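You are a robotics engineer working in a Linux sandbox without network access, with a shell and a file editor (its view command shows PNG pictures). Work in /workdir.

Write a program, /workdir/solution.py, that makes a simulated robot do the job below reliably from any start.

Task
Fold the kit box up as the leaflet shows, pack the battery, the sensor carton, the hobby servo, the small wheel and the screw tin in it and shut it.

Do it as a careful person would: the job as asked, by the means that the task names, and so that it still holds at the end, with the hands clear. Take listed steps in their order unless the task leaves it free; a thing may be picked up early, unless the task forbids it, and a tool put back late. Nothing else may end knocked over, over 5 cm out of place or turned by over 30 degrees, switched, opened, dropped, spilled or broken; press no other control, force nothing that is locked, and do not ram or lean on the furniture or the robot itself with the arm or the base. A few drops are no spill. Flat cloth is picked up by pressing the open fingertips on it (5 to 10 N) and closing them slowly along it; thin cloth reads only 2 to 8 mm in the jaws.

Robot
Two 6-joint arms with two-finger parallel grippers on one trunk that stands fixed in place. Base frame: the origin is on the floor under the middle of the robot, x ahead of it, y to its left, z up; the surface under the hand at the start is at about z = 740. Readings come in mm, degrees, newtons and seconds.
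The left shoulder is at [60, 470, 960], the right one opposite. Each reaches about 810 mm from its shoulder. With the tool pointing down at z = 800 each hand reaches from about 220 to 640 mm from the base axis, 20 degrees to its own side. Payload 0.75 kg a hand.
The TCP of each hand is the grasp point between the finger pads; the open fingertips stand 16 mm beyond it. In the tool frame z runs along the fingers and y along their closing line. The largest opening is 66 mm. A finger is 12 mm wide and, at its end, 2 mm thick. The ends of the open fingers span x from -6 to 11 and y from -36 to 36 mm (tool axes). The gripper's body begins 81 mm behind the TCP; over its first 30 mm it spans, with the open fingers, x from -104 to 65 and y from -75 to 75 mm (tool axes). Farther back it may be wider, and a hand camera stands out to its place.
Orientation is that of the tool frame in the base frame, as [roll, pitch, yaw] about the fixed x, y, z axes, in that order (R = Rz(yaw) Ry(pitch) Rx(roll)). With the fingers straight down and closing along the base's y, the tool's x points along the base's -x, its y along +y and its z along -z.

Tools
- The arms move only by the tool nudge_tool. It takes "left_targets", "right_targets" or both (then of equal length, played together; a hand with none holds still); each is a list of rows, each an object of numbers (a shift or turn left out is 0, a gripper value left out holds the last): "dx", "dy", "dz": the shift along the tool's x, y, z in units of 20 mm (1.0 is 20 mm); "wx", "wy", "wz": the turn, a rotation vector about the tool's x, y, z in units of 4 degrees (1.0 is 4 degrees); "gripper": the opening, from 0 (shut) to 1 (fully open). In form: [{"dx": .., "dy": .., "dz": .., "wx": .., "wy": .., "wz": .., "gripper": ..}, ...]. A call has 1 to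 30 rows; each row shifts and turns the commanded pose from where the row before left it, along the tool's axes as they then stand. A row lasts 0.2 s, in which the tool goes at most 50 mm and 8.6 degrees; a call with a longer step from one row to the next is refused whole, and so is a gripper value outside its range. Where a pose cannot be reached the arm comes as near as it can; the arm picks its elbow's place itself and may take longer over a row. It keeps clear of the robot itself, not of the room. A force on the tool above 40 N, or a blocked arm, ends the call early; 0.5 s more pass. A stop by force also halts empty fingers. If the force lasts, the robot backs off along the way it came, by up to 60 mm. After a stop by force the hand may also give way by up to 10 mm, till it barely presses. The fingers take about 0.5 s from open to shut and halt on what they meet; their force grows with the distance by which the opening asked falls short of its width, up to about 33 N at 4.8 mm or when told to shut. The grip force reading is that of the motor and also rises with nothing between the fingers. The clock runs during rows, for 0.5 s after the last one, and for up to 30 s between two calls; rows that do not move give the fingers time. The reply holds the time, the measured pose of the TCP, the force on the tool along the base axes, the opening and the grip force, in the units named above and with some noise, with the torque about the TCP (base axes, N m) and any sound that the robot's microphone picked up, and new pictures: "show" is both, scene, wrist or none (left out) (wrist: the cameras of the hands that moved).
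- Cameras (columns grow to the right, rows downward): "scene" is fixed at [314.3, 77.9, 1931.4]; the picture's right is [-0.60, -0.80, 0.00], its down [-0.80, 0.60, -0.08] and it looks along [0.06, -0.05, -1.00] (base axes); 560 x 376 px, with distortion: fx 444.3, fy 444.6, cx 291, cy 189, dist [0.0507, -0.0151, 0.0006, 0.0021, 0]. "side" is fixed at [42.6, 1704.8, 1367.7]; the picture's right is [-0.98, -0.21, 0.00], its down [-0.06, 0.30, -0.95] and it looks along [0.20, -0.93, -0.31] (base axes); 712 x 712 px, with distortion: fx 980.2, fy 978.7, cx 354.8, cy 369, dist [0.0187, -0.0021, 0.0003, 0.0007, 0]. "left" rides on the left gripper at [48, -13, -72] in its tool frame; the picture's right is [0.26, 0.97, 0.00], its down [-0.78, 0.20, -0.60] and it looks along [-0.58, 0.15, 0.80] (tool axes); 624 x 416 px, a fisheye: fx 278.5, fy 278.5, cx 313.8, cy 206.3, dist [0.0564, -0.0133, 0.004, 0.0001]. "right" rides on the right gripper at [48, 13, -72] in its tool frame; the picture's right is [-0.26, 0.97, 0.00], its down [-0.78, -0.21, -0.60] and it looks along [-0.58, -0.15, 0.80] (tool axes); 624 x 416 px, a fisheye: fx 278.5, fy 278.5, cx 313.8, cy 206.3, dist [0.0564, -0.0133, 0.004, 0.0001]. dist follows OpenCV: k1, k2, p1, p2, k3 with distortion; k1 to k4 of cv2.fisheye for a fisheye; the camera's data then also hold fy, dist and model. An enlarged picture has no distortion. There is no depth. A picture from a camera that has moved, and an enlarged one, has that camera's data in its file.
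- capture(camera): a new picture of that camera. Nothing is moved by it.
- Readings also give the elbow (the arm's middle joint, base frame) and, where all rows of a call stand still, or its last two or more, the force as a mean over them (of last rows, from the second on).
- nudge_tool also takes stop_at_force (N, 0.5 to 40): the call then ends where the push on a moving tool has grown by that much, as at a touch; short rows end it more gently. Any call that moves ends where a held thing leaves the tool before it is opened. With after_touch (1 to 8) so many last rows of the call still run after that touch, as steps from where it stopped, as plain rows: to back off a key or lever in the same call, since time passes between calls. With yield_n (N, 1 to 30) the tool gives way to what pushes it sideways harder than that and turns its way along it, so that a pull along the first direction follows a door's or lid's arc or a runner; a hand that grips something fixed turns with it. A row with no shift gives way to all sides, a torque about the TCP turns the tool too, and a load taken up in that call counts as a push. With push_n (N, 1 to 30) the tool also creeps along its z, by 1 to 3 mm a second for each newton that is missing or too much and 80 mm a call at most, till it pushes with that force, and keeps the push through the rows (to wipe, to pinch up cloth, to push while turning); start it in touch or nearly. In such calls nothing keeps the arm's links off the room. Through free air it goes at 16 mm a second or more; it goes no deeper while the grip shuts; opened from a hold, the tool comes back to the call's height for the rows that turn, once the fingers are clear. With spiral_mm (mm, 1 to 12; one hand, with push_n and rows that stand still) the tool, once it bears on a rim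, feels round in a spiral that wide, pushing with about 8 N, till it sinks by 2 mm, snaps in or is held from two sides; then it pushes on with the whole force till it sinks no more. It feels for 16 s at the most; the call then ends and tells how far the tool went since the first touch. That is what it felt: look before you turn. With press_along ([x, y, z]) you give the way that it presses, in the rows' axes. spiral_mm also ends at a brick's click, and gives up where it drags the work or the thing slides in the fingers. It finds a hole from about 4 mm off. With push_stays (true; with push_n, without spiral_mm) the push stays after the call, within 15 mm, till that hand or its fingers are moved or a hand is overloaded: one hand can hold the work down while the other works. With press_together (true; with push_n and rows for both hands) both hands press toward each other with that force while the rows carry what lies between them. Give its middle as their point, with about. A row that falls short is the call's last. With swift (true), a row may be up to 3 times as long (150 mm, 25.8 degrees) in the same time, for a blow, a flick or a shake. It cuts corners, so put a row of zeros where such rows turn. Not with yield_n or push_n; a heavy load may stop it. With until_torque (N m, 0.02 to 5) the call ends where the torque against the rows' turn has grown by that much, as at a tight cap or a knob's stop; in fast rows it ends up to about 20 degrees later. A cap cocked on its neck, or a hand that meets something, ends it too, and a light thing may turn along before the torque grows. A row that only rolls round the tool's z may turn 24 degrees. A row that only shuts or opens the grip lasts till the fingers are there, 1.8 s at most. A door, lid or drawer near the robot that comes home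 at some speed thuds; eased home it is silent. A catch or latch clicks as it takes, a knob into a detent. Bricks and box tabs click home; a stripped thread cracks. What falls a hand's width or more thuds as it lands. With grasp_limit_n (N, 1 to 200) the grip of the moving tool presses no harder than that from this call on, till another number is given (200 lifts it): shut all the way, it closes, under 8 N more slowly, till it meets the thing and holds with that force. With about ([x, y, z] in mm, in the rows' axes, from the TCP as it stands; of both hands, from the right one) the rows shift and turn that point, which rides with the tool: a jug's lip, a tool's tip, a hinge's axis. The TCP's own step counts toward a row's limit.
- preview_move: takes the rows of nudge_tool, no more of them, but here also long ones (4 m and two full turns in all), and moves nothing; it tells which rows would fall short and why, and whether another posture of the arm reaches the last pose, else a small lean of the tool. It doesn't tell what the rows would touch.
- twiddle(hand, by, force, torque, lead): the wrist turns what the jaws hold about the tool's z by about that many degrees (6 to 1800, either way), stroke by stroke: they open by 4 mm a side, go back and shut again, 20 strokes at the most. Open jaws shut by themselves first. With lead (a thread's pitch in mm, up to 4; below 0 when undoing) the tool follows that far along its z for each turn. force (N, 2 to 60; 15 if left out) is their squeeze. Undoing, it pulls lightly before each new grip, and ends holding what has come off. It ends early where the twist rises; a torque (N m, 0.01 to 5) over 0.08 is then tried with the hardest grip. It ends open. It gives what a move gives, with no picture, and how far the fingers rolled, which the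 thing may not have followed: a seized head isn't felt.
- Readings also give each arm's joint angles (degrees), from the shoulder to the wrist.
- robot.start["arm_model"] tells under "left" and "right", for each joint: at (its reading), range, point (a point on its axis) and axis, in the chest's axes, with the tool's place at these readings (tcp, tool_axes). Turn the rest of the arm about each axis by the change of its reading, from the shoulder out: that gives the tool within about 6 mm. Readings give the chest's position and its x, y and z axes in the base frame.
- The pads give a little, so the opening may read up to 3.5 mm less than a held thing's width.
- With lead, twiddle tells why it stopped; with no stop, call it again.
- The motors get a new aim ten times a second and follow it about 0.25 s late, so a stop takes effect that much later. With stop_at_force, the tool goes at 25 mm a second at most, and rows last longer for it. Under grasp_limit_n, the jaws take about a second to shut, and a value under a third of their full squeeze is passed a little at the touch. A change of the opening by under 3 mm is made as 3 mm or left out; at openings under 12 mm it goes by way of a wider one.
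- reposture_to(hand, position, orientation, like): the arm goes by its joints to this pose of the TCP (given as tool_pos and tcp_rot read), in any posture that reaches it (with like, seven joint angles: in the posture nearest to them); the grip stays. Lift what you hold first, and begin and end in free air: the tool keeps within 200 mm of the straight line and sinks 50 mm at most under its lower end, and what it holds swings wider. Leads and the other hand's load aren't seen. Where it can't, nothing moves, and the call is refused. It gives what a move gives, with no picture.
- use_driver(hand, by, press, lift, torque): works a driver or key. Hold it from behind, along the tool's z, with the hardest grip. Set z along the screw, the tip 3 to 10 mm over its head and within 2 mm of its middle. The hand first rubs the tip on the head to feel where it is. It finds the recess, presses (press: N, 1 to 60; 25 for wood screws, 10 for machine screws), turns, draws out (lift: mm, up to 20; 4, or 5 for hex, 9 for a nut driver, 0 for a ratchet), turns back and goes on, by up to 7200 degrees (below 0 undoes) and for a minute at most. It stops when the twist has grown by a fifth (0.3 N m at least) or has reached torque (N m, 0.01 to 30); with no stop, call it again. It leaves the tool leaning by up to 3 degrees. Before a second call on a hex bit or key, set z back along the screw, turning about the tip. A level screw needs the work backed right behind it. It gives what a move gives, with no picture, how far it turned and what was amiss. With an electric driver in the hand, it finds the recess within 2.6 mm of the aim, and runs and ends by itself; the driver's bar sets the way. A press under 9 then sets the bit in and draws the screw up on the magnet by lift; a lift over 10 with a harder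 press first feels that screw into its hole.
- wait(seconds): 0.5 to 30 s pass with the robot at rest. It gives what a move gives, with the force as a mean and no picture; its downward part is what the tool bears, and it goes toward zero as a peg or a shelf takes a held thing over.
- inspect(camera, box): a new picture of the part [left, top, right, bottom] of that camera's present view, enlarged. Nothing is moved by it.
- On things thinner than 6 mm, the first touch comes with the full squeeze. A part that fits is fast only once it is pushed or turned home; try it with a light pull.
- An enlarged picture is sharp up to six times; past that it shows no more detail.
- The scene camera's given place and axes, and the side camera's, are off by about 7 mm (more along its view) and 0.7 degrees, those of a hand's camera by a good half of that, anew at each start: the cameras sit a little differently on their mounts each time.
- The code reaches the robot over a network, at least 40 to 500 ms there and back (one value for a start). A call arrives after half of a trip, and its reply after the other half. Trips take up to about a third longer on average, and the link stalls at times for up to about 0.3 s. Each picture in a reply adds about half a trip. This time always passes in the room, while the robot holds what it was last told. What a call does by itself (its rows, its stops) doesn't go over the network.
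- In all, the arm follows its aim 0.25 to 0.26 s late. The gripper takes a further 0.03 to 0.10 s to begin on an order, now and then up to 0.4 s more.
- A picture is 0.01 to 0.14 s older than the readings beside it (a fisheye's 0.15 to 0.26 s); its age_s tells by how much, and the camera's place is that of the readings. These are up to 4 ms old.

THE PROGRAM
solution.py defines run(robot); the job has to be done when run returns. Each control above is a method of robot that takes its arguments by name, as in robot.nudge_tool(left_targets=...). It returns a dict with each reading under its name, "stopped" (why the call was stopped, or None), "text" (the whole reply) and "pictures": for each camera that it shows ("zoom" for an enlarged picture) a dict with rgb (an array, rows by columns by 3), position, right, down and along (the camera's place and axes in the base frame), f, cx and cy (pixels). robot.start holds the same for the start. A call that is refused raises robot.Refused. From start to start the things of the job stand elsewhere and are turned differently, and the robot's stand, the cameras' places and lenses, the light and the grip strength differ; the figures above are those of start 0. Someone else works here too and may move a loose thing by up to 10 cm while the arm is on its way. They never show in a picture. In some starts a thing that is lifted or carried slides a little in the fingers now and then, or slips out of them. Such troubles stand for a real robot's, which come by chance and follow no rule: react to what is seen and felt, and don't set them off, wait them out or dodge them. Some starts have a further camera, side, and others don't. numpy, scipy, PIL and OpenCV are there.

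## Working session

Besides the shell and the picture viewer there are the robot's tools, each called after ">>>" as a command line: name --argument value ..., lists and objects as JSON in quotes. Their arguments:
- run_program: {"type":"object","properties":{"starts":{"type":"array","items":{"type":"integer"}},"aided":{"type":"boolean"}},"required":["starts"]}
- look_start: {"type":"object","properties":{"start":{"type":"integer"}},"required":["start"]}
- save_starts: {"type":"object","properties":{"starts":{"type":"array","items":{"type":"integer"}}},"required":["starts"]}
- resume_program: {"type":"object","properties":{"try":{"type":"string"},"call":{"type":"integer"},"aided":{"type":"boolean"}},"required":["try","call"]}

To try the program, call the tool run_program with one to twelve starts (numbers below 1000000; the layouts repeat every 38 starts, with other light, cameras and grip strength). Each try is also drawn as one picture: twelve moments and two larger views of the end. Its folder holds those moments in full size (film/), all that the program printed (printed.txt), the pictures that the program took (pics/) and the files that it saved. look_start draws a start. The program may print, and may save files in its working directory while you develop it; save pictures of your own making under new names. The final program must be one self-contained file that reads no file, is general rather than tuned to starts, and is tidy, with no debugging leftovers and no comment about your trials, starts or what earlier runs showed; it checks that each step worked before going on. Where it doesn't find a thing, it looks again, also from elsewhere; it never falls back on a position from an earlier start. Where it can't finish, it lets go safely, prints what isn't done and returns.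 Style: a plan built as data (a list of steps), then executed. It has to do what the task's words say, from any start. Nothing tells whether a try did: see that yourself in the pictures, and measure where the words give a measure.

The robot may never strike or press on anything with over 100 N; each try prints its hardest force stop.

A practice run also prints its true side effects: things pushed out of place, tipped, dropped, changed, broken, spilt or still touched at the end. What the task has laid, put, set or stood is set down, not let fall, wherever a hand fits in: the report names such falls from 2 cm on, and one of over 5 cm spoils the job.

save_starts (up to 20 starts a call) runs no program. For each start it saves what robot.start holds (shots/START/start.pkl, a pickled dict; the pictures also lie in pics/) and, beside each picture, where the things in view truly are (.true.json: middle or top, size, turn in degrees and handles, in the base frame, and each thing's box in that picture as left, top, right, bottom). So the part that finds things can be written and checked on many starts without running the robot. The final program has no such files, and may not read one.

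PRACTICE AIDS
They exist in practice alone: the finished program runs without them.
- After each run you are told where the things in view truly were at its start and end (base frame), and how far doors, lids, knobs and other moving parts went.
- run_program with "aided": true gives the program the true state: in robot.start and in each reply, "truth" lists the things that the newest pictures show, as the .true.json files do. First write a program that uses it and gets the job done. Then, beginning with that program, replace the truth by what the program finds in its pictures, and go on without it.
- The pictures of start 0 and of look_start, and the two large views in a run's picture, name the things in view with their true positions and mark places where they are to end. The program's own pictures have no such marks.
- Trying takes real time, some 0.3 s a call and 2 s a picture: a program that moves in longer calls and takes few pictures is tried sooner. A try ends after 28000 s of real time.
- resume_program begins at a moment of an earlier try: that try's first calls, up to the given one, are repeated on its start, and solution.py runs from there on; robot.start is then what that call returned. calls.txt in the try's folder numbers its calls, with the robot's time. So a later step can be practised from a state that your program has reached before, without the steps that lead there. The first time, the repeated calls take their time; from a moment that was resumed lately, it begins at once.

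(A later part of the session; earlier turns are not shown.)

```bash
cd /workdir && sed -n 290,325p src/h_job.py; cat src/a_geom.py src/b_arm.py
```

```text
        if abs(arm.width + 1.5 - item.width) > 5:
            raise Failed('the %s is not properly in the fingers' % item.name)
        return arm, R.T @ (middle - p)

    def carry(self, item, arm, offset, to, R, before_setting_down=None):
        """Carries a gripped thing low, rising only to pass over the box, and sets it down."""
        (p0, R0), p1 = arm.pose(), to - R @ offset
        turn, steps = Z * (arm.heading(p1, R) - arm.heading(p0, R0)), np.linspace(0, 1, 9)
        path = p0 + np.outer(steps, p1 - p0)
        heights = np.interp(distance_to(path, footprint(self.box)) - item.radius, (25, 90), (HIGH + 23, 36))
        try:
            self.move(arm, [Way(p0 + Z * 12, R0, step=6)] + [
                arm.eased(Way(vec(*p[:2], TABLE + h), rot(turn * t) @ R0)) for p, h, t in zip(path, heights, steps)], step=25)
            if before_setting_down:
                to, R = before_setting_down()
                p1 = to - R @ offset
            self.move(arm, [arm.eased(Way(vec(*p1[:2], TABLE + heights[-1]), R)), Way(p1 + Z * 10, R, step=12),
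                            Way(p1 - Z, R, push=-3 * Z, step=3)])
            if abs(arm.width + 1.5 - item.width) > 6:
                raise Failed('the %s slipped from the fingers' % item.name)
        except Failed:
            item.at[:2] = arm.tip()[:2]
            self.put_back(arm, p0, R0, item)
            raise
        self.move(arm, [Way(p1, R, min(OPENING, item.width + 10), dwell=3), Way(p1 + Z * 25, R, step=8),
                        arm.eased(Way(vec(*p1[:2], TABLE + 95), R))], step=20)
        item.at = vec(*to[:2], item.at[2])

    def put_back(self, arm, p, R, item):
        """Sets a thing that is still in the fingers down where it was taken."""
        if arm.width > item.width / 2:
            self.move(arm, [Way(p + Z * 30, R), Way(p, R, step=5)], HIGH + 23)
            item.at[:2] = p[:2]

    # -- the steps

import numpy as np
import cv2
from scipy.optimize import least_squares
from scipy.spatial.transform import Rotation

TABLE = 740.0
X, Y, Z = np.eye(3)


class Failed(Exception):
    """A step did not work and could not be put right."""


def vec(*a):
    return np.array(a, float)


def unit(v):
    v = np.asarray(v, float)
    return v / (np.linalg.norm(v, axis=-1, keepdims=True) + 1e-12)


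def rot(w):
    """Rotation matrix of a rotation vector in degrees."""
    return cv2.Rodrigues(np.radians(np.asarray(w, float)))[0]


def rotvec(R):
    return Rotation.from_matrix(R).as_rotvec(degrees=True)


def nearest_rotation(A):
    u, _, v = np.linalg.svd(np.asarray(A, float))
    return u @ v


def sind(a):
    return np.sin(np.radians(a))


def cosd(a):
    return np.cos(np.radians(a))


def wrap(a, period=360.0):
    return (a + period / 2) % period - period / 2


def aim(fingers, camera):
    """Tool axes with the fingers along one direction and the camera on the side of another."""
    z = unit(fingers)
    x = unit(camera - np.dot(camera, z) * z)
    return np.column_stack([x, np.cross(z, x), z])


# ---------------------------------------------------------------- the arms

JOINTS = [0, 1, 3, 4, 5, 6]
TIP = vec(3.3, 0, 16.5)                        # middle of the shut fingertips, tool axes
OPENING = 66.0
LINK_KG = vec(.8, .35, .4, .12, .65)
SAG = vec(0, .155, .125, .5, .3, 0)            # degrees that a joint gives per N m of weight
BAND = vec(.08, .08, .25, .14, .2, .14)        # degrees that a joint trails its aim ...
BAND_LOAD = vec(0, .09, .055, 0, 0, 0)         # ... and more per N m that it bears
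GIVE = vec(.78, .18, .23, .65, .3, 3.)         # degrees per N m of push
WRIST = vec(3.4, 0, 216.2)                     # from the wrist to the fingertips, tool axes
STRETCH = 592.0                                # the wrist's farthest easy distance from the shoulder


class Way:
    """A point of a path: fingertip place, tool axes, opening (mm) and push (N)."""

    def __init__(self, p, R, grip=None, push=(0, 0, 0), step=None, dwell=0):
        self.p, self.R, self.grip, self.push = np.array(p, float), R, grip, np.array(push, float)
        self.step, self.dwell = step, dwell


class Arm:
    """Kinematics of one arm, as the motors read it and as calibrated against the blank."""

    def __init__(self, name, start):
        self.name = name
        self.side = 1 if name == 'left' else -1
        model = start['arm_model'][name]
        chest, axes = np.array(start['chest position']), np.array(start['chest axes']).T
        self.home = np.array(model['at'])[JOINTS]
        self.limits = np.array(model['range'])[JOINTS]
        self.points = np.array(model['point'])[JOINTS] @ axes.T + chest
        self.axes = unit(np.array(model['axis'])[JOINTS] @ axes.T)
        self.tool = axes @ nearest_rotation(np.array(model['tool_axes']).T)
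        self.tip0 = axes @ model['tcp'] + chest + self.tool @ TIP
        self.forget()
        self.read(start)
        self.aimed = self.q + self.lead(self.q, np.zeros(6))
        self.trend = np.zeros(6)
        self.push = np.zeros(3)
        self.grip = self.width
        self.goal = self.pose()

    def forget(self):
        """Drops the calibration."""
        self.offset, self.droop, self.shift = np.zeros(6), np.zeros(6), np.zeros(3)
        self.mount, self.nudge = np.zeros(6), np.zeros(3)

    def chain(self, q):
        """Fingertip, tool axes, and a point and the direction of each joint's axis."""
        R, t, P, A = np.eye(3), np.zeros(3), np.empty((6, 3)), np.empty((6, 3))
        for i in range(6):
            P[i], A[i] = R @ self.points[i] + t, R @ self.axes[i]
            D = rot(A[i] * (q[i] - self.home[i]))
            R, t = D @ R, D @ (t - P[i]) + P[i]
        return R @ self.tip0 + t, R @ self.tool, P, A

    def weight(self, q):
        """Torque of the arm's own weight on each joint, N m."""
        p, R, P, A = self.chain(q)
        mids = np.vstack([(P[1:5] + P[2:6]) / 2, p + R @ vec(-18, 0, -116)])
        borne = np.triu(np.ones((6, 5)), -1) * LINK_KG * 9.81e-3
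        arm = (borne[:, :, None] * (mids[None] - P[:, None])).sum(1)
        return A[:, 1] * arm[:, 0] - A[:, 0] * arm[:, 1]

    def fk(self, q, true=True):
        if not true:
            return self.chain(q)[:2]
        p, R = self.chain(q + self.offset + self.droop * self.weight(q))[:2]
        return p + self.shift + self.nudge, R

    def ik(self, p, R, q, true=True):
        """Joint angles for a pose, found from q on; None if it is out of reach."""
        q = np.array(q, float)
        for _ in range(25):
            p0, R0 = self.fk(q, true)
            miss = np.r_[p - p0, np.radians(rotvec(R @ R0.T)) * 200]
            if np.abs(miss).max() < .03:
                return q
            tip, _, P, A = self.chain(q)
            J = np.r_[np.cross(A, tip - P).T, A.T * 200]
            step = np.degrees(J.T @ np.linalg.solve(J @ J.T + np.eye(6), miss))
            q += step * min(1, 25 / np.abs(step).max())
        return None

    def lead(self, q, trend, push=np.zeros(3)):
        """How far the aim must lie beyond q to make up for weight, friction and a push."""
        load = self.weight(q)
        tip, _, P, A = self.chain(q)
        torque = np.cross(A, tip - P) @ push / 1000
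        return -SAG * load + (BAND + BAND_LOAD * np.abs(load)) * trend + GIVE * torque

    def give(self):
        """How far the fingertips yield to a force: a matrix in mm per N."""
        tip, _, P, A = self.chain(self.q)
        J = np.cross(A, tip - P)
        return J.T @ (np.radians(GIVE)[:, None] * J) / 1000

    def read(self, reply):
        R = Rotation.from_euler('xyz', reply[self.name + '_tcp_rot'], degrees=True).as_matrix()
        self.reading = np.array(reply[self.name + '_tool_pos'], float), R
        q = np.array(reply[self.name + '_joint angles'])[JOINTS]
        fine = self.ik(self.reading[0] + R @ TIP, R, q, true=False)
        self.q = fine if fine is not None and np.abs(fine - q).max() < 1.5 else q
        self.width = reply[self.name + '_gripper_width']
        self.force = np.array(reply.get(self.name + '_mean force', reply[self.name + '_force']), float)

    def pose(self):
        return self.fk(self.q)

    def tip(self):
        return self.pose()[0]

    def stations(self, ways, step):
        """Cuts a path into rows: joint angles, opening and push for each."""
        (p0, R0), q, grip, push = self.pose(), self.q, self.grip, self.push
        out = []
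        for way in ways:
            turn = rotvec(way.R @ R0.T)
            stride = way.step or step
            n = int(np.ceil(max(np.linalg.norm(way.p - p0) / stride,
                                np.linalg.norm(turn) / min(6.5, stride * .6), 1e-3)))
            grip = grip if way.grip is None else way.grip
            for t in np.arange(1, n + 1) / n:
                nxt = self.ik(p0 + t * (way.p - p0), rot(turn * t) @ R0, q)
                if nxt is None or not self.allowed(nxt) or np.abs(nxt - q).max() > 30:
                    raise Failed('the %s arm cannot reach %s' % (self.name, np.round(way.p)))
                q = nxt
                out.append((q, grip, push + t * (way.push - push)))
            out += [out[-1]] * way.dwell
            p0, R0, push = way.p, way.R, way.push
        return out

    def eased(self, way):
        """The way itself, or if that is too far, with the hand leaning back toward the shoulder."""
        axis = np.cross(unit((way.p - self.points[1]) * (1, 1, 0)), Z)
        for angle in range(0, 50, 3):
            R = rot(axis * angle) @ way.R
            wrist = way.p - R @ WRIST - self.points[1]
            far = np.linalg.norm(wrist)
            if far < STRETCH and np.degrees(np.arccos(wrist[2] / far) - np.arccos(far / 606)) < 75:
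                break
        return Way(way.p, R, way.grip, way.push, way.step, way.dwell)

    def heading(self, p, R):
        """The compass angle of the hand's camera, counted on from the shoulder's side as the wrist turns."""
        inward = np.degrees(np.arctan2(*(p - self.points[1])[1::-1])) + 180
        return inward + wrap(np.degrees(np.arctan2(R[1, 0], R[0, 0])) - inward)

    def route(self, way, height):
        """Ways up, across at a height above the table and down to a way, turning as the wrist allows."""
        p, R = self.pose()
        top = max(TABLE + height, min(p[2], way.p[2]))
        up = [Way(p + Z, R, step=.5)] if self.push.any() else []
        up += [self.eased(Way(vec(*p[:2], top), R))] if p[2] < top - 8 else []
        down = [self.eased(Way(vec(*way.p[:2], top), way.R, way.grip))] if way.p[2] < top - 8 else []
        try:
            self.stations(up + down + [way], 40)
        except Failed:
            middle = vec(*(p + way.p)[:2] / 2, top)
            up.append(self.eased(Way(middle, aim(-Z, self.points[1] - middle))))
        return up + down + [way]

    def allowed(self, q):
        return bool(np.all(q > self.limits[:, 0] + 3) and np.all(q < self.limits[:, 1] - 3))

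    def row_to(self, aimed, grip):
        """The row that takes the commanded pose to these joint angles, or as far as a row goes."""
        (p0, R0), (p1, R1) = self.fk(self.aimed, False), self.fk(aimed, False)
        shift, turn = R0.T @ (p1 - R1 @ TIP - p0 + R0 @ TIP), rotvec(R0.T @ R1)
        over = max(np.linalg.norm(shift) / 49, np.linalg.norm(turn) / 8.4)
        if over > 1:
            return self.row_to(self.aimed + (aimed - self.aimed) * .95 / over, grip)
        self.aimed, self.grip = aimed, grip
        values = np.r_[shift / 20, turn / 4, np.clip(grip / OPENING, 0, 1)]
        return dict(zip(('dx', 'dy', 'dz', 'wx', 'wy', 'wz', 'gripper'), map(float, values)))


class Hands:
    """Moves the two arms along paths of their true fingertips."""

    def __init__(self, robot):
        self.robot = robot
        self.left, self.right = Arm('left', robot.start), Arm('right', robot.start)
        self.arms = self.left, self.right
        self.reply, self.clicks = robot.start, 0

    def call(self, tool, **args):
        reply = getattr(self.robot, tool)(**args)
        if 'left_tool_pos' in reply:
            self.reply = reply
            self.clicks += str(reply.get('heard')).count('click')
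            for arm in self.arms:
                arm.read(reply)
        return reply

    def play(self, tracks, **options):
        """Plays lists of stations."""
        n = max(map(len, tracks.values()))
        last = {arm: arm.q for arm in tracks}
        for first in range(0, n, 30):
            rows = {}
            for arm, track in tracks.items():
                rows[arm.name + '_targets'] = mine = []
                for i in range(first, min(n, first + 30)):
                    q, grip, arm.push = track[min(i, len(track) - 1)]
                    arm.trend = np.clip(arm.trend + (q - last[arm]) / .1, -1, 1)
                    mine.append(arm.row_to(q + arm.lead(q, arm.trend, arm.push), grip))
                    last[arm] = q
            extra = {k: v for k, v in options.items() if k != 'show' or first + 30 >= n}
            reply = self.call('nudge_tool', **rows, **extra)
            if reply['stopped'] or any('out of reach' in key for key in reply):
                for arm in tracks:
                    arm.trend, arm.push = np.zeros(6), np.zeros(3)
                    arm.aimed = arm.q + arm.lead(arm.q, arm.trend)
                raise Failed(reply['stopped'] or 'a hand fell short of its way')

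    def move(self, paths, step=35, brace=None, **options):
        """paths: for each arm a Way or a list of them; step: mm a row; brace: a hand that pushes against them."""
        paths = {arm: ways if isinstance(ways, list) else [ways] for arm, ways in paths.items()}
        tracks = {arm: arm.stations(ways, step) for arm, ways in paths.items()}
        if brace:
            track, = tracks.values()
            tracks[brace] = [(brace.q, brace.grip, vec(*-.6 * push[:2], brace.push[2])) for _, _, push in track]
        for arm, ways in paths.items():
            arm.goal = ways[-1].p, ways[-1].R
        self.play(tracks, **options)

    def settle(self, *arms, within=1.0):
        """Takes out what is left between free hands and their goals."""
        for _ in range(3):
            rows = {}
            for arm in arms:
                miss = arm.ik(*arm.goal, arm.q)
                if miss is None or np.linalg.norm(arm.goal[0] - arm.tip()) < within:
                    continue
                want, miss = miss, miss - arm.q
                far = np.abs(miss) > .06
                same = np.sign(miss) == np.sign(arm.trend)
                arm.trend = np.where(far, np.sign(miss), arm.trend)
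                aimed = np.where(same, arm.aimed + miss, want + arm.lead(want, arm.trend))
                rows[arm.name + '_targets'] = [arm.row_to(np.where(far, aimed, arm.aimed), arm.grip), {'dx': 0.}]
            if not rows:
                return
            self.call('nudge_tool', **rows)

    def swing(self, arm, p, R, like):
        """Goes by the joints to a pose in the posture near 'like'; the commanded pose is then exactly known."""
        q = arm.ik(p, R, like)
        if q is None or not arm.allowed(q):
            raise Failed('the %s arm cannot reach %s' % (arm.name, np.round(p)))
        arm.trend, arm.push = np.sign(q - arm.q), np.zeros(3)
        aimed = q + arm.lead(q, arm.trend)
        tip, axes = arm.fk(aimed, False)
        self.call('reposture_to', hand=arm.name, position=list(map(float, tip - axes @ TIP)),
                  orientation=list(map(float, Rotation.from_matrix(axes).as_euler('xyz', degrees=True))),
                  like=list(map(float, np.insert(aimed, 2, 0))))
        arm.aimed, arm.goal = aimed, (np.array(p, float), R)
```

```bash
cd /workdir && cat dev/harness.py src/f_items.py
```

```text
# ================================================================ dev harness (not in the final program)
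import json, pickle, time, os, traceback
from PIL import Image
np.set_printoptions(precision=1, suppress=True, linewidth=200)
_out = open('out.txt', 'w')
def say(*a): print(*a, file=_out, flush=True)
NAMES = {'front': 'front wall', 'top': 'wall top', 'inner': 'inner wall', 'back': 'back wall', 'lid': 'lid', 'flap': 'lid flap'}
for _s, _w in ((1, 'right'), (-1, 'left')):
    NAMES.update({('side', _s): _w + ' side', ('front ear', _s): _w + ' front ear', ('back ear', _s): _w + ' back ear', ('wing', _s): _w + ' lid wing'})
def short(name): return name if isinstance(name, str) else ('R' if name[1] > 0 else 'L') + ''.join(w[0] for w in name[0].split())
class Spy:
    def __init__(s, robot, n=0):
        s._r = robot; s.start = robot.start; s.Refused = robot.Refused; s.n = n; s.truth = {}; s.fresh = set(); s.log = open('log.jsonl', 'w'); s.note(robot.start); s.last = robot.start; s.tag = ''; s.peak = 0
    def note(s, r):
        if r.get('truth'):
            s.fresh = {t['name'] for t in r['truth']}
            s.truth.update({t['name']: t for t in r['truth']})
    def __getattr__(s, name):
        def f(**k):
            s.n += 1
            try: r = getattr(s._r, name)(**k)
            except s.Refused as e:
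                say(s.n, 'REFUSED', name, e); raise
            s.note(r)
            if 'clock' in r: s.last = r
            d = {a: b for a, b in r.items() if a not in ('pictures', 'text')}
            d['n'] = s.n; d['call'] = name; d['tag'] = s.tag; d['pics'] = list(r.get('pictures') or [])
            if not d['pics']: d.pop('truth', None)
            s.log.write(json.dumps(d, default=str) + '\n'); s.log.flush()
            odd = {a: b for a, b in d.items() if not a.startswith(('left_', 'right_', 'chest', 'clock', 'truth', 'n', 'call', 'tag', 'pics', 'stop')) and 'joints allow' not in a and b and name not in ('inspect', 'capture')}
            if odd: say(s.n, '!!', str(odd)[:200])
            return r
        return f
    def true(s, c):
        n = 'kit box ' + NAMES[c]; return '%.0f' % s.truth[n]['now'] if n in s.fresh else '?'
    def folds(s): return ' '.join('%s=%s' % (short(c), s.true(c)) for c in NAMES if s.true(c) not in ('?', '0', '-0'))
def pack(o):
    t = type(o).__name__
    if t == 'Arm': return ('@arm', o.name)
    if t == 'Hands': return ('@hands', {a.name: dict(a.__dict__) for a in o.arms}, o.clicks)
    if t == 'Item': return ('@item', o.name, o.at, o.score)
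    if t in ('Box', 'View'): return ('@' + t, {k: pack(v) for k, v in o.__dict__.items() if k not in ('rgb', 'red', 'blueness', 'hidden')})
    if isinstance(o, dict): return {pack(k): pack(v) for k, v in o.items()}
    if isinstance(o, (list, tuple)): return type(o)(pack(v) for v in o)
    return o
def save(job, i):
    spy = job.hands.robot
    pickle.dump((spy.n, i, spy.truth, {k: pack(v) for k, v in job.__dict__.items()}), open('ck_%d.pkl' % spy.n, 'wb'))
def load(robot, path):
    n, i, truth, d = pickle.load(open('/workdir/runs/' + path, 'rb'))
    spy = Spy(robot, n); spy.truth = {**truth, **spy.truth}
    hands = Hands.__new__(Hands); hands.robot = spy; hands.reply = robot.start; hands.clicks = d['hands'][2]
    for name, a in d['hands'][1].items():
        arm = Arm.__new__(Arm); arm.__dict__.update(a); setattr(hands, name, arm)
    hands.arms = hands.left, hands.right
    def un(o):
        if isinstance(o, tuple) and o and isinstance(o[0], str) and o[0].startswith('@'):
            if o[0] == '@arm': return getattr(hands, o[1])
            if o[0] == '@hands': return hands
            if o[0] == '@item':
                x, = [it for it in make_items() if it.name == o[1]]; x.at, x.score = o[2:]; return x
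            c = globals()[o[0][1:]]; x = c.__new__(c); x.__dict__.update({k: un(v) for k, v in o[1].items()}); return x
        if isinstance(o, dict): return {un(k): un(v) for k, v in o.items()}
        if isinstance(o, (list, tuple)): return type(o)(un(v) for v in o)
        return o
    job = Dev.__new__(Dev); job.__dict__.update({k: un(v) for k, v in d.items()})
    return job, i
def overlay(view, box, name):
    im = cv2.resize((255 * (view.rgb / 255) ** .7).astype('u1'), None, fx=1.5, fy=1.5, interpolation=cv2.INTER_LINEAR)
    rims = visible_rims(view, box)
    if rims:
        good, e = colour_edges(view, *rims[2:], 2.5)
        for a, b, g in zip(rims[2], e, good): cv2.circle(im, tuple(int(c) for c in np.round((a * 1.5 + .25) * 4)), 6, (0, 255, 0) if g and np.linalg.norm(a - b) < 2 else (255, 0, 0), -1, cv2.LINE_AA, 2)
    Image.fromarray(im).save(name, quality=85)
_track = track; _shares = []
def track(*a, **k):
    r = _track(*a, **k); _shares.append(r); return r
_seen = [None]
class Dev(Job):
    def view(s, arm, way=None, height=110):
        v = _seen[0] = super().view(arm, way, height); spy = s.hands.robot
        pickle.dump((pack(s.box), [(pack(v), cv2.imencode('.png', v.rgb.astype('u1'))[1])], None, spy.truth, spy.fresh), open('v%03d.pkl' % spy.n, 'wb'))
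        return v
    def look(s, arm, way=None, creases=(), folds=None, height=110):
        spy = s.hands.robot; _shares.clear(); score = -99; _seen[0] = None
        try:
            score = super().look(arm, way, creases, folds, height); return score
        finally:
            if _seen[0]:
                t = spy.truth.get('kit box'); b = s.box
                say(spy.n, ' look', arm.name[0], b.at, 'err', np.r_[b.at[:2] - t['centre'][:2], wrap(b.at[2] - t['yaw'])] if t else '', 'share %.2f/%d' % (_shares[-1], len(_shares)), 's%.0f' % score if folds else '', ' '.join('%s=%.0f(%s)' % (short(c), b.fold[c], spy.true(c)) for c in creases), '|', spy.folds() if len(creases) else '')
                overlay(_seen[0], b, 'o%03d.jpg' % spy.n)
    def tell(s, tag):
        b = s.box
        say(s.hands.robot.n, '  ', tag, ' | '.join('%s %s F%s w%.0f' % (a.name[0], b.local(a.tip()).round().astype(int), (a.force @ b.R).round().astype(int), a.width) for a in s.hands.arms))
    def move(s, arm, ways, height=None, **k):
        try: super().move(arm, ways, height, **k)
        finally:
            if arm.push.any() or k.get('grasp_limit_n'): s.tell('miss %s' % ((arm.tip() - arm.goal[0]) @ s.box.R))
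    def items_now(s, items):
        T = s.hands.robot.truth
        for it in items:
            say(s.hands.robot.n, ' item', it.name, it.at, '%.2f' % it.score, 'true', T[it.name]['centre'] if it.name in T else None, T[it.name]['yaw'] if it.name in T else None)
    def search(s, items, scene): super().search(items, scene); s.items_now(items)
    def spot(s, item): arm = super().spot(item); s.items_now([item]); return arm
    def overview(s):
        v = super().overview(); Image.fromarray(v.rgb.astype('u1')).save('s%03d.jpg' % s.hands.robot.n); return v
    def let_go(s):
        s.peek('trouble'); super().let_go()
    def peek(s, tag, at=(0, 30, 25), half=220):
        spy = s.hands.robot
        if not spy.truth: return
        cam = 'side' if 'side' in FIXED else 'scene'
        v = FIXED[cam]; P = s.box.point(at); u = v.project(P); k = half * v.f[0] / np.linalg.norm(P - v.p); W, H = v.size
        box = [int(max(0, u[0] - k)), int(max(0, u[1] - k * H / W)), int(min(W, u[0] + k)), int(min(H, u[1] + k * H / W))]
        if box[2] - box[0] < 20 or box[3] - box[1] < 20: return
        im = spy.inspect(camera=cam, box=box)['pictures']['zoom']['rgb']
        Image.fromarray((255 * (im / 255.) ** .7).astype('u1')).save('p%03d_%s.jpg' % (spy.n, tag), quality=90)
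        say(spy.n, '  peek', tag, spy.folds())
FIXED = {}
def run(robot):
    if RESUME:
        job, first = load(robot, RESUME); FIXED.update(pickle.load(open('/workdir/runs/' + RESUME.split('/')[0] + '/fixed.pkl', 'rb')))
        for c, d in FIXED.items(): FIXED[c] = View.__new__(View); FIXED[c].__dict__.update(d[1])
    else:
        job, first = Dev(Spy(robot)), 0; FIXED.update({c: View(p) for c, p in robot.start['pictures'].items() if c in ('scene', 'side')})
    pickle.dump(pack(FIXED), open('fixed.pkl', 'wb'))
    spy = job.hands.robot
    try:
        for i, (label, step, *args) in list(enumerate(PLAN))[first:LAST]:
            save(job, i); spy.tag = label; say(spy.n, '== %d %s t=%.0f' % (i, label, spy.last['clock']))
            def logged(job, *args):
                try: getattr(job, step.__name__)(*args)
                except Failed as e:
                    say(spy.n, 'TROUBLE', e, [f.name for f in traceback.extract_tb(e.__traceback__)][1:]); job.tell('at'); raise
            if not attempt(job, label, logged, *args):
                say(spy.n, 'GAVE UP', label); return
        save(job, i + 1); job.let_go(); say(spy.n, 'DONE t=%.0f' % spy.last['clock'])
    except Exception:
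        say('CRASH', traceback.format_exc())


# ---------------------------------------------------------------- the things to pack

# log(red / green) and log(blue / green), less those of the table
HUES = {'table': (0, 0), 'grey': (.23, -.27), 'green': (-.5, -.68), 'red': (1.05, -.5), 'yellow': (.36, -1.05),
        'blue': (-.08, .33)}


class Plan:
    """A picture laid flat on a level, as maps of how much each cell has of each colour."""

    def __init__(self, view, low, high, cell, height):
        self.low, self.cell = vec(*low), cell
        xs, ys = (np.arange(a, b, cell) for a, b in zip(low, high))
        self.grid = np.stack(np.broadcast_arrays(xs[:, None], ys[None], TABLE + height), -1)
        uv = view.project(self.grid)
        seen = view.inside(uv) & (unit(self.grid - view.p) @ view.R[:, 2] > .3)
        log = np.log(view.sample(view.rgb, uv) + 6)
        hue = log[..., ::2] - log[..., 1:2] - view.table_hue
        near = np.exp(-np.linalg.norm(hue[..., None, :] - np.array(list(HUES.values())), axis=-1) / .06)
        self.maps = dict(zip(HUES, np.moveaxis(near / near.sum(-1, keepdims=True) * seen[..., None], -1, 0)))
        table, size = self.maps['table'], (int(160 / cell),) * 2
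        level = (cv2.blur(log[..., 1] * table, size) + .01 * view.table_level) / (cv2.blur(table, size) + .01)
        bright = np.clip((log[..., 1] - level + .5) / .4, 0, 1)
        self.maps['white'], self.maps['black'] = self.maps['grey'] * bright, self.maps['grey'] * (1 - bright)
        self.maps['table'] = table * np.clip((log[..., 1] - level + 1.5) / .4, 0, 1)

    def of(self, colours):
        return sum(self.maps[c] for c in colours.split()).astype(np.float32)


class Item:
    """A thing to pack. The fingers close along its y; marks: colours and half sizes of what shows from above."""

    def __init__(self, name, width, radius, marks, slot, period=180, grasp=0., sure=.5):
        self.name, self.width, self.radius, self.marks, self.slot = name, width, radius, marks, slot
        self.period, self.grasp, self.sure = period, grasp, sure
        self.at, self.score = None, 0.

    def stencils(self, yaw, cell):
        """For each mark, the weight of each cell around the thing's middle."""
        s = np.arange(-int((self.radius + 8) / cell), int((self.radius + 8) / cell) + 1) * cell
        x, y = np.moveaxis(np.stack(np.meshgrid(s, s, indexing='ij'), -1) @ rot(Z * yaw)[:2, :2], -1, 0)
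        taken = np.zeros(x.shape)
        for colours, shapes in self.marks:
            depth = np.max([r[0] - np.hypot(x, y) if len(r) == 1 else np.minimum(r[1] - np.abs(x - r[0]), r[2] - np.abs(y))
                            for r in shapes], 0)
            part = np.clip(depth / cell + .5, 0, 1) * (1 - taken)
            taken += part
            yield colours, (part / part.sum()).astype(np.float32)

    def match(self, plan, yaws):
        """The best place and turn of the thing in a plan, and how well it fits there (0 to 1)."""
        best = (-1,)
        for yaw in yaws if self.period else [0.]:
            fits = [cv2.filter2D(plan.of(colours), -1, stencil, borderType=cv2.BORDER_CONSTANT)
                    for colours, stencil in self.stencils(yaw, plan.cell)]
            score = np.prod(np.maximum(fits, 1e-4), 0) ** (1 / len(fits))
            i = np.unravel_index(score.argmax(), score.shape)
            best = max(best, (score[i], *plan.grid[i][:2], yaw))
        return vec(*best[1:]), best[0]

    def find(self, view, low, high):
        """Looks for the thing between two corners, first coarsely."""
        at, _ = self.match(Plan(view, low, high, 3., 16), np.arange(0, self.period, 20.))
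        plan = Plan(view, at[:2] - 60, at[:2] + 60, 1., 16)
        at, _ = self.match(plan, np.arange(0, self.period, 8.))
        return self.match(plan, at[2] + np.arange(-6, 7, 1.5))


def make_items():
    """Slots: away from the robot, toward its left, and whether the fingers close across the box."""
    ground = 'table white'
    return [Item('battery', 35, 40, [('green white', [(0, 28, 12)]), ('green', [(0, 33.5, 17.5)]),
                                     (ground, [(0, 39, 23)])], (-30, 0, False)),
            Item('sensor carton', 44, 38, [('red white', [(0, 26, 16)]), ('red', [(0, 30.5, 22.5)]),
                                           (ground, [(0, 36, 28)])], (36, 46, True)),
            Item('hobby servo', 40, 33, [('blue white', [(-8, 11, 16)]), ('blue', [(-4, 18.5, 20.5), (6, 2, 27)]),
                                         (ground, [(-4, 24, 27)])], (-37, 52, True), 360, -8),
            Item('small wheel', 54, 28, [('yellow', [(18.5,)]), ('black', [(27,)]), (ground, [(33,)])],
                 (33, -44, True), 0),
            Item('screw tin', 47, 25, [('grey', [(15,)]), ('white', [(23.5,)]), ('table', [(30,)])],
                 (-36, -52, True), 0, sure=.8)]
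```

>>> run_program --starts '[0,1,5]' --aided true

```text
start 0: the program ran to its end; ended at 500 s after 136 calls; force stops 3, the hardest at 41 N; side effects: none; picture: runs/055_start0/film.png
truly, at the start (base frame, mm): kit box middle [410.0, 48.0, 741.0], turned 179.0 degrees; battery middle [540.0, 304.0, 749.0], turned 128.0 degrees; kit box inside top [410.0, 46.0, 743.0], turned 179.0 degrees; sensor carton middle [483.0, 406.0, 750.0], turned -41.0 degrees; hobby servo middle [301.0, 436.0, 750.0], turned 20.0 degrees; small wheel middle [341.0, -412.0, 750.0], turned 125.0 degrees; screw tin middle [435.0, -381.0, 750.0], turned 57.0 degrees; kit box right back ear middle [289.0, -72.0, 741.0], turned to 0.0 degrees (shut 90.0, open 0.0); kit box back wall middle [407.0, -76.0, 741.0], turned to -0.0 degrees (shut 90.0, open 0.0); kit box right lid wing middle [296.0, -194.0, 741.0], turned to 0.0 degrees (shut 90.0, open 0.0); kit box lid middle [404.0, -194.0, 741.0], turned to 0.0 degrees (shut 90.0, open 0.0); kit box right side middle [292.0, 51.0, 741.0], turned to 0.0 degrees (shut 90.0, open 0.0); kit box wall top middle [414.0, 201.0, 741.0], turned to -0.0 degrees (shut 90.0, open 0.0); kit box front wall middle [413.0, 171.0, 741.0], turned to -0.0 degrees (shut 90.0, open 0.0); kit box inner wall middle [415.0, 230.0, 741.0], turned to -0.0 degrees (shut 90.0, open 0.0); kit box right front ear middle [295.0, 173.0, 741.0], turned to -0.0 degrees (shut 90.0, open 0.0)
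truly, at the end (base frame, mm): kit box middle [413.0, 43.0, 741.0], turned 178.0 degrees; battery middle [540.0, 304.0, 749.0], turned 128.0 degrees; kit box inside top [413.0, 42.0, 743.0], turned 178.0 degrees; sensor carton middle [483.0, 406.0, 750.0], turned -41.0 degrees; hobby servo middle [301.0, 436.0, 750.0], turned 20.0 degrees; small wheel middle [341.0, -412.0, 750.0], turned 125.0 degrees; screw tin middle [435.0, -381.0, 750.0], turned 57.0 degrees; kit box inner wall middle [418.0, 161.0, 812.0], turned to 49.9 degrees (shut 90.0, open 0.0); kit box wall top middle [419.0, 174.0, 786.0], turned to 20.6 degrees (shut 90.0, open 0.0); kit box left front ear middle [479.0, 135.0, 767.0], turned to 88.4 degrees (shut 90.0, open 0.0); kit box front wall middle [418.0, 156.0, 762.0], turned to 51.6 degrees (shut 90.0, open 0.0); kit box back wall middle [408.0, -80.0, 742.0], turned to 0.1 degrees (shut 90.0, open 0.0); kit box right back ear middle [299.0, -68.0, 768.0], turned to -39.1 degrees (shut 90.0, open 0.0); kit box right front ear middle [355.0, 140.0, 768.0], turned to 87.8 degrees (shut 90.0, open 0.0); kit box right side middle [322.0, 47.0, 768.0], turned to 90.6 degrees (shut 90.0, open 0.0); kit box left back ear middle [519.0, -76.0, 768.0], turned to -42.7 degrees (shut 90.0, open 0.0)
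truly, parts that move: kit box right back ear turns from 90 (shut) to 0 (open) degrees: 0 at the start, -72 to 0.1 on the way, -39.1 at the end; kit box back wall turns from 90 (shut) to 0 (open) degrees: -0 at the start, -0 to 0.3 on the way, 0.1 at the end; kit box right lid wing turns from 90 (shut) to 0 (open) degrees: 0 at the start, 0 to 0 on the way, 0 at the end; kit box lid turns from 90 (shut) to 0 (open) degrees: 0 at the start, -0.3 to 0 on the way, -0.1 at the end; kit box right side turns from 90 (shut) to 0 (open) degrees: 0 at the start, 0 to 159 on the way, 90.6 at the end; kit box wall top turns from 90 (shut) to 0 (open) degrees: -0 at the start, -8 to 93.3 on the way, 20.6 at the end; kit box front wall turns from 90 (shut) to 0 (open) degrees: -0 at the start, -0.2 to 91.2 on the way, 51.6 at the end; kit box inner wall turns from 90 (shut) to 0 (open) degrees: -0 at the start, -0 to 122.3 on the way, 49.9 at the end
Trouble trying to fold down the inner wall: stopped in row 3 (left hand): the force on the tool passed its limit at 40 N (the readings are from after the stop); the commanded pose is now the measured one
Trouble trying to fold down the inner wall: stopped in row 19 (left hand): the force on the tool passed its limit at 41 N (the readings are from after the stop); the commanded pose is now the measured one
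Trouble trying to fold down the inner wall: stopped in row 21 (left hand): the force on the tool passed its limit at 41 N (the readings are from after the stop); the commanded pose is now the measured one
Trouble trying to fold down the inner wall: the tabs did not click

start 1: the program ran to its end; ended at 137 s after 49 calls; force stops 4, the hardest at 40 N; side effects: none; picture: runs/055_start1/film.png
truly, at the start (base frame, mm): kit box middle [373.0, 34.0, 741.0], turned 168.0 degrees; battery middle [309.0, 475.0, 749.0], turned -81.0 degrees; kit box inside top [372.0, 32.0, 743.0], turned 168.0 degrees; sensor carton middle [578.0, 318.0, 750.0], turned 172.0 degrees; hobby servo middle [338.0, 389.0, 750.0], turned -110.0 degrees; small wheel middle [364.0, -425.0, 750.0], turned -38.0 degrees; screw tin middle [546.0, -292.0, 750.0], turned 117.0 degrees; kit box right front ear middle [283.0, 178.0, 741.0], turned to -0.0 degrees (shut 90.0, open 0.0); kit box right back ear middle [232.0, -62.0, 741.0], turned to 0.0 degrees (shut 90.0, open 0.0); kit box back wall middle [347.0, -87.0, 741.0], turned to -0.0 degrees (shut 90.0, open 0.0); kit box front wall middle [398.0, 154.0, 741.0], turned to -0.0 degrees (shut 90.0, open 0.0); kit box wall top middle [404.0, 184.0, 741.0], turned to -0.0 degrees (shut 90.0, open 0.0); kit box inner wall middle [411.0, 212.0, 741.0], turned to -0.0 degrees (shut 90.0, open 0.0); kit box right side middle [257.0, 58.0, 741.0], turned to 0.0 degrees (shut 90.0, open 0.0); kit box right lid wing middle [216.0, -183.0, 741.0], turned to 0.0 degrees (shut 90.0, open 0.0); kit box lid middle [323.0, -202.0, 741.0], turned to 0.0 degrees (shut 90.0, open 0.0)
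truly, at the end (base frame, mm): kit box middle [375.0, 45.0, 742.0], turned 172.0 degrees; battery middle [309.0, 475.0, 749.0], turned -81.0 degrees; kit box inside top [375.0, 43.0, 743.0], turned 172.0 degrees; sensor carton middle [578.0, 318.0, 750.0], turned 172.0 degrees; hobby servo middle [338.0, 389.0, 750.0], turned -110.0 degrees; small wheel middle [364.0, -425.0, 750.0], turned -38.0 degrees; screw tin middle [546.0, -292.0, 750.0], turned 117.0 degrees; kit box lid middle [340.0, -194.0, 741.0], turned to 0.0 degrees (shut 90.0, open 0.0); kit box front wall middle [394.0, 167.0, 742.0], turned to 0.0 degrees (shut 90.0, open 0.0); kit box back wall middle [357.0, -77.0, 742.0], turned to -0.0 degrees (shut 90.0, open 0.0); kit box right lid wing middle [233.0, -182.0, 742.0], turned to 0.5 degrees (shut 90.0, open 0.0); kit box wall top middle [398.0, 196.0, 742.0], turned to -0.0 degrees (shut 90.0, open 0.0); kit box left lid wing middle [446.0, -213.0, 742.0], turned to 0.5 degrees (shut 90.0, open 0.0); kit box right side middle [259.0, 62.0, 742.0], turned to 0.0 degrees (shut 90.0, open 0.0); kit box lid flap middle [323.0, -306.0, 742.0], turned to 0.2 degrees (shut 90.0, open 0.0); kit box left side middle [492.0, 27.0, 742.0], turned to 0.1 degrees (shut 90.0, open 0.0)
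truly, parts that move: kit box right front ear turns from 90 (shut) to 0 (open) degrees: -0 at the start, -0 to -0 on the way, 0 at the end; kit box right back ear turns from 90 (shut) to 0 (open) degrees: 0 at the start, 0 to 0 on the way, 0 at the end; kit box back wall turns from 90 (shut) to 0 (open) degrees: -0 at the start, -0 to 0.2 on the way, -0 at the end; kit box front wall turns from 90 (shut) to 0 (open) degrees: -0 at the start, -0 to -0 on the way, 0 at the end; kit box wall top turns from 90 (shut) to 0 (open) degrees: -0 at the start, -0 to -0 on the way, -0 at the end; kit box inner wall turns from 90 (shut) to 0 (open) degrees: -0 at the start, -0 to -0 on the way, -0 at the end; kit box right side turns from 90 (shut) to 0 (open) degrees: 0 at the start, 0 to 0 on the way, 0 at the end; kit box right lid wing turns from 90 (shut) to 0 (open) degrees: 0 at the start, 0 to 0.5 on the way, 0.5 at the end
Trouble trying to slide the blank between the hands: stopped in row 4 (right hand): the force on the tool passed its limit at 40 N (the readings are from after the stop); the commanded pose is now the measured one
Trouble trying to slide the blank between the hands: stopped in row 5 (right hand): the force on the tool passed its limit at 40 N (the readings are from after the stop); the commanded pose is now the measured one
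Trouble trying to slide the blank between the hands: stopped in row 5 (right hand): the force on the tool passed its limit at 40 N (the readings are from after the stop); the commanded pose is now the measured one
Trouble trying to slide the blank between the hands: stopped in row 5 (right hand): the force on the tool passed its limit at 40 N (the readings are from after the stop); the commanded pose is now the measured one

start 5: the program ran to its end; ended at 155 s after 49 calls; force stops 4, the hardest at 40 N; side effects: none; picture: runs/055_start5/film.png
truly, at the start (base frame, mm): kit box middle [346.0, 77.0, 741.0], turned 158.0 degrees; battery middle [372.0, 367.0, 749.0], turned -161.0 degrees; kit box inside top [345.0, 75.0, 743.0], turned 158.0 degrees; sensor carton middle [466.0, 323.0, 750.0], turned -7.0 degrees; hobby servo middle [284.0, 376.0, 750.0], turned 99.0 degrees; small wheel middle [291.0, -413.0, 750.0], turned -26.0 degrees; screw tin middle [449.0, -484.0, 750.0], turned 152.0 degrees; kit box wall top middle [402.0, 219.0, 741.0], turned to -0.0 degrees (shut 90.0, open 0.0); kit box inner wall middle [413.0, 247.0, 741.0], turned to -0.0 degrees (shut 90.0, open 0.0); kit box front wall middle [391.0, 192.0, 741.0], turned to -0.0 degrees (shut 90.0, open 0.0); kit box right front ear middle [281.0, 234.0, 741.0], turned to -0.0 degrees (shut 90.0, open 0.0); kit box back wall middle [301.0, -38.0, 741.0], turned to -0.0 degrees (shut 90.0, open 0.0); kit box left front ear middle [501.0, 148.0, 741.0], turned to -0.0 degrees (shut 90.0, open 0.0); kit box left back ear middle [411.0, -80.0, 741.0], turned to 0.0 degrees (shut 90.0, open 0.0); kit box lid middle [257.0, -148.0, 741.0], turned to 0.0 degrees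 (shut 90.0, open 0.0); kit box left lid wing middle [357.0, -190.0, 741.0], turned to 0.0 degrees (shut 90.0, open 0.0)
truly, at the end (base frame, mm): kit box middle [357.0, 72.0, 742.0], turned 161.0 degrees; battery middle [372.0, 367.0, 749.0], turned -161.0 degrees; kit box inside top [356.0, 71.0, 743.0], turned 161.0 degrees; sensor carton middle [466.0, 323.0, 750.0], turned -7.0 degrees; hobby servo middle [284.0, 376.0, 750.0], turned 99.0 degrees; small wheel middle [291.0, -413.0, 750.0], turned -26.0 degrees; screw tin middle [449.0, -484.0, 750.0], turned 152.0 degrees; kit box lid middle [279.0, -156.0, 741.0], turned to 0.0 degrees (shut 90.0, open 0.0); kit box front wall middle [397.0, 189.0, 742.0], turned to 0.0 degrees (shut 90.0, open 0.0); kit box back wall middle [317.0, -44.0, 742.0], turned to -0.0 degrees (shut 90.0, open 0.0); kit box left lid wing middle [380.0, -194.0, 742.0], turned to 0.3 degrees (shut 90.0, open 0.0); kit box right lid wing middle [176.0, -125.0, 742.0], turned to 0.2 degrees (shut 90.0, open 0.0); kit box wall top middle [406.0, 217.0, 742.0], turned to -0.0 degrees (shut 90.0, open 0.0); kit box right side middle [245.0, 110.0, 742.0], turned to 0.1 degrees (shut 90.0, open 0.0); kit box lid flap middle [242.0, -263.0, 742.0], turned to 0.4 degrees (shut 90.0, open 0.0); kit box left side middle [469.0, 34.0, 742.0], turned to 0.2 degrees (shut 90.0, open 0.0)
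truly, parts that move: kit box wall top turns from 90 (shut) to 0 (open) degrees: -0 at the start, -0 to -0 on the way, -0 at the end; kit box inner wall turns from 90 (shut) to 0 (open) degrees: -0 at the start, -0 to -0 on the way, -0 at the end; kit box front wall turns from 90 (shut) to 0 (open) degrees: -0 at the start, -0 to -0 on the way, 0 at the end; kit box right front ear turns from 90 (shut) to 0 (open) degrees: -0 at the start, -0 to -0 on the way, 0 at the end; kit box back wall turns from 90 (shut) to 0 (open) degrees: -0 at the start, -0 to 0.1 on the way, -0 at the end; kit box left front ear turns from 90 (shut) to 0 (open) degrees: -0 at the start, -0 to 0.1 on the way, 0.1 at the end; kit box left back ear turns from 90 (shut) to 0 (open) degrees: 0 at the start, 0 to 0.2 on the way, 0.2 at the end; kit box lid turns from 90 (shut) to 0 (open) degrees: 0 at the start, -0.2 to 0 on the way, 0 at the end
Trouble trying to slide the blank between the hands: stopped in row 5 (left hand): the force on the tool passed its limit at 40 N (the readings are from after the stop); the commanded pose is now the measured one
Trouble trying to slide the blank between the hands: stopped in row 4 (left hand): the force on the tool passed its limit at 40 N (the readings are from after the stop); the commanded pose is now the measured one
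Trouble trying to slide the blank between the hands: stopped in row 5 (left hand): the force on the tool passed its limit at 40 N (the readings are from after the stop); the commanded pose is now the measured one
Trouble trying to slide the blank between the hands: stopped in row 4 (left hand): the force on the tool passed its limit at 40 N (the readings are from after the stop); the commanded pose is now the measured one
```

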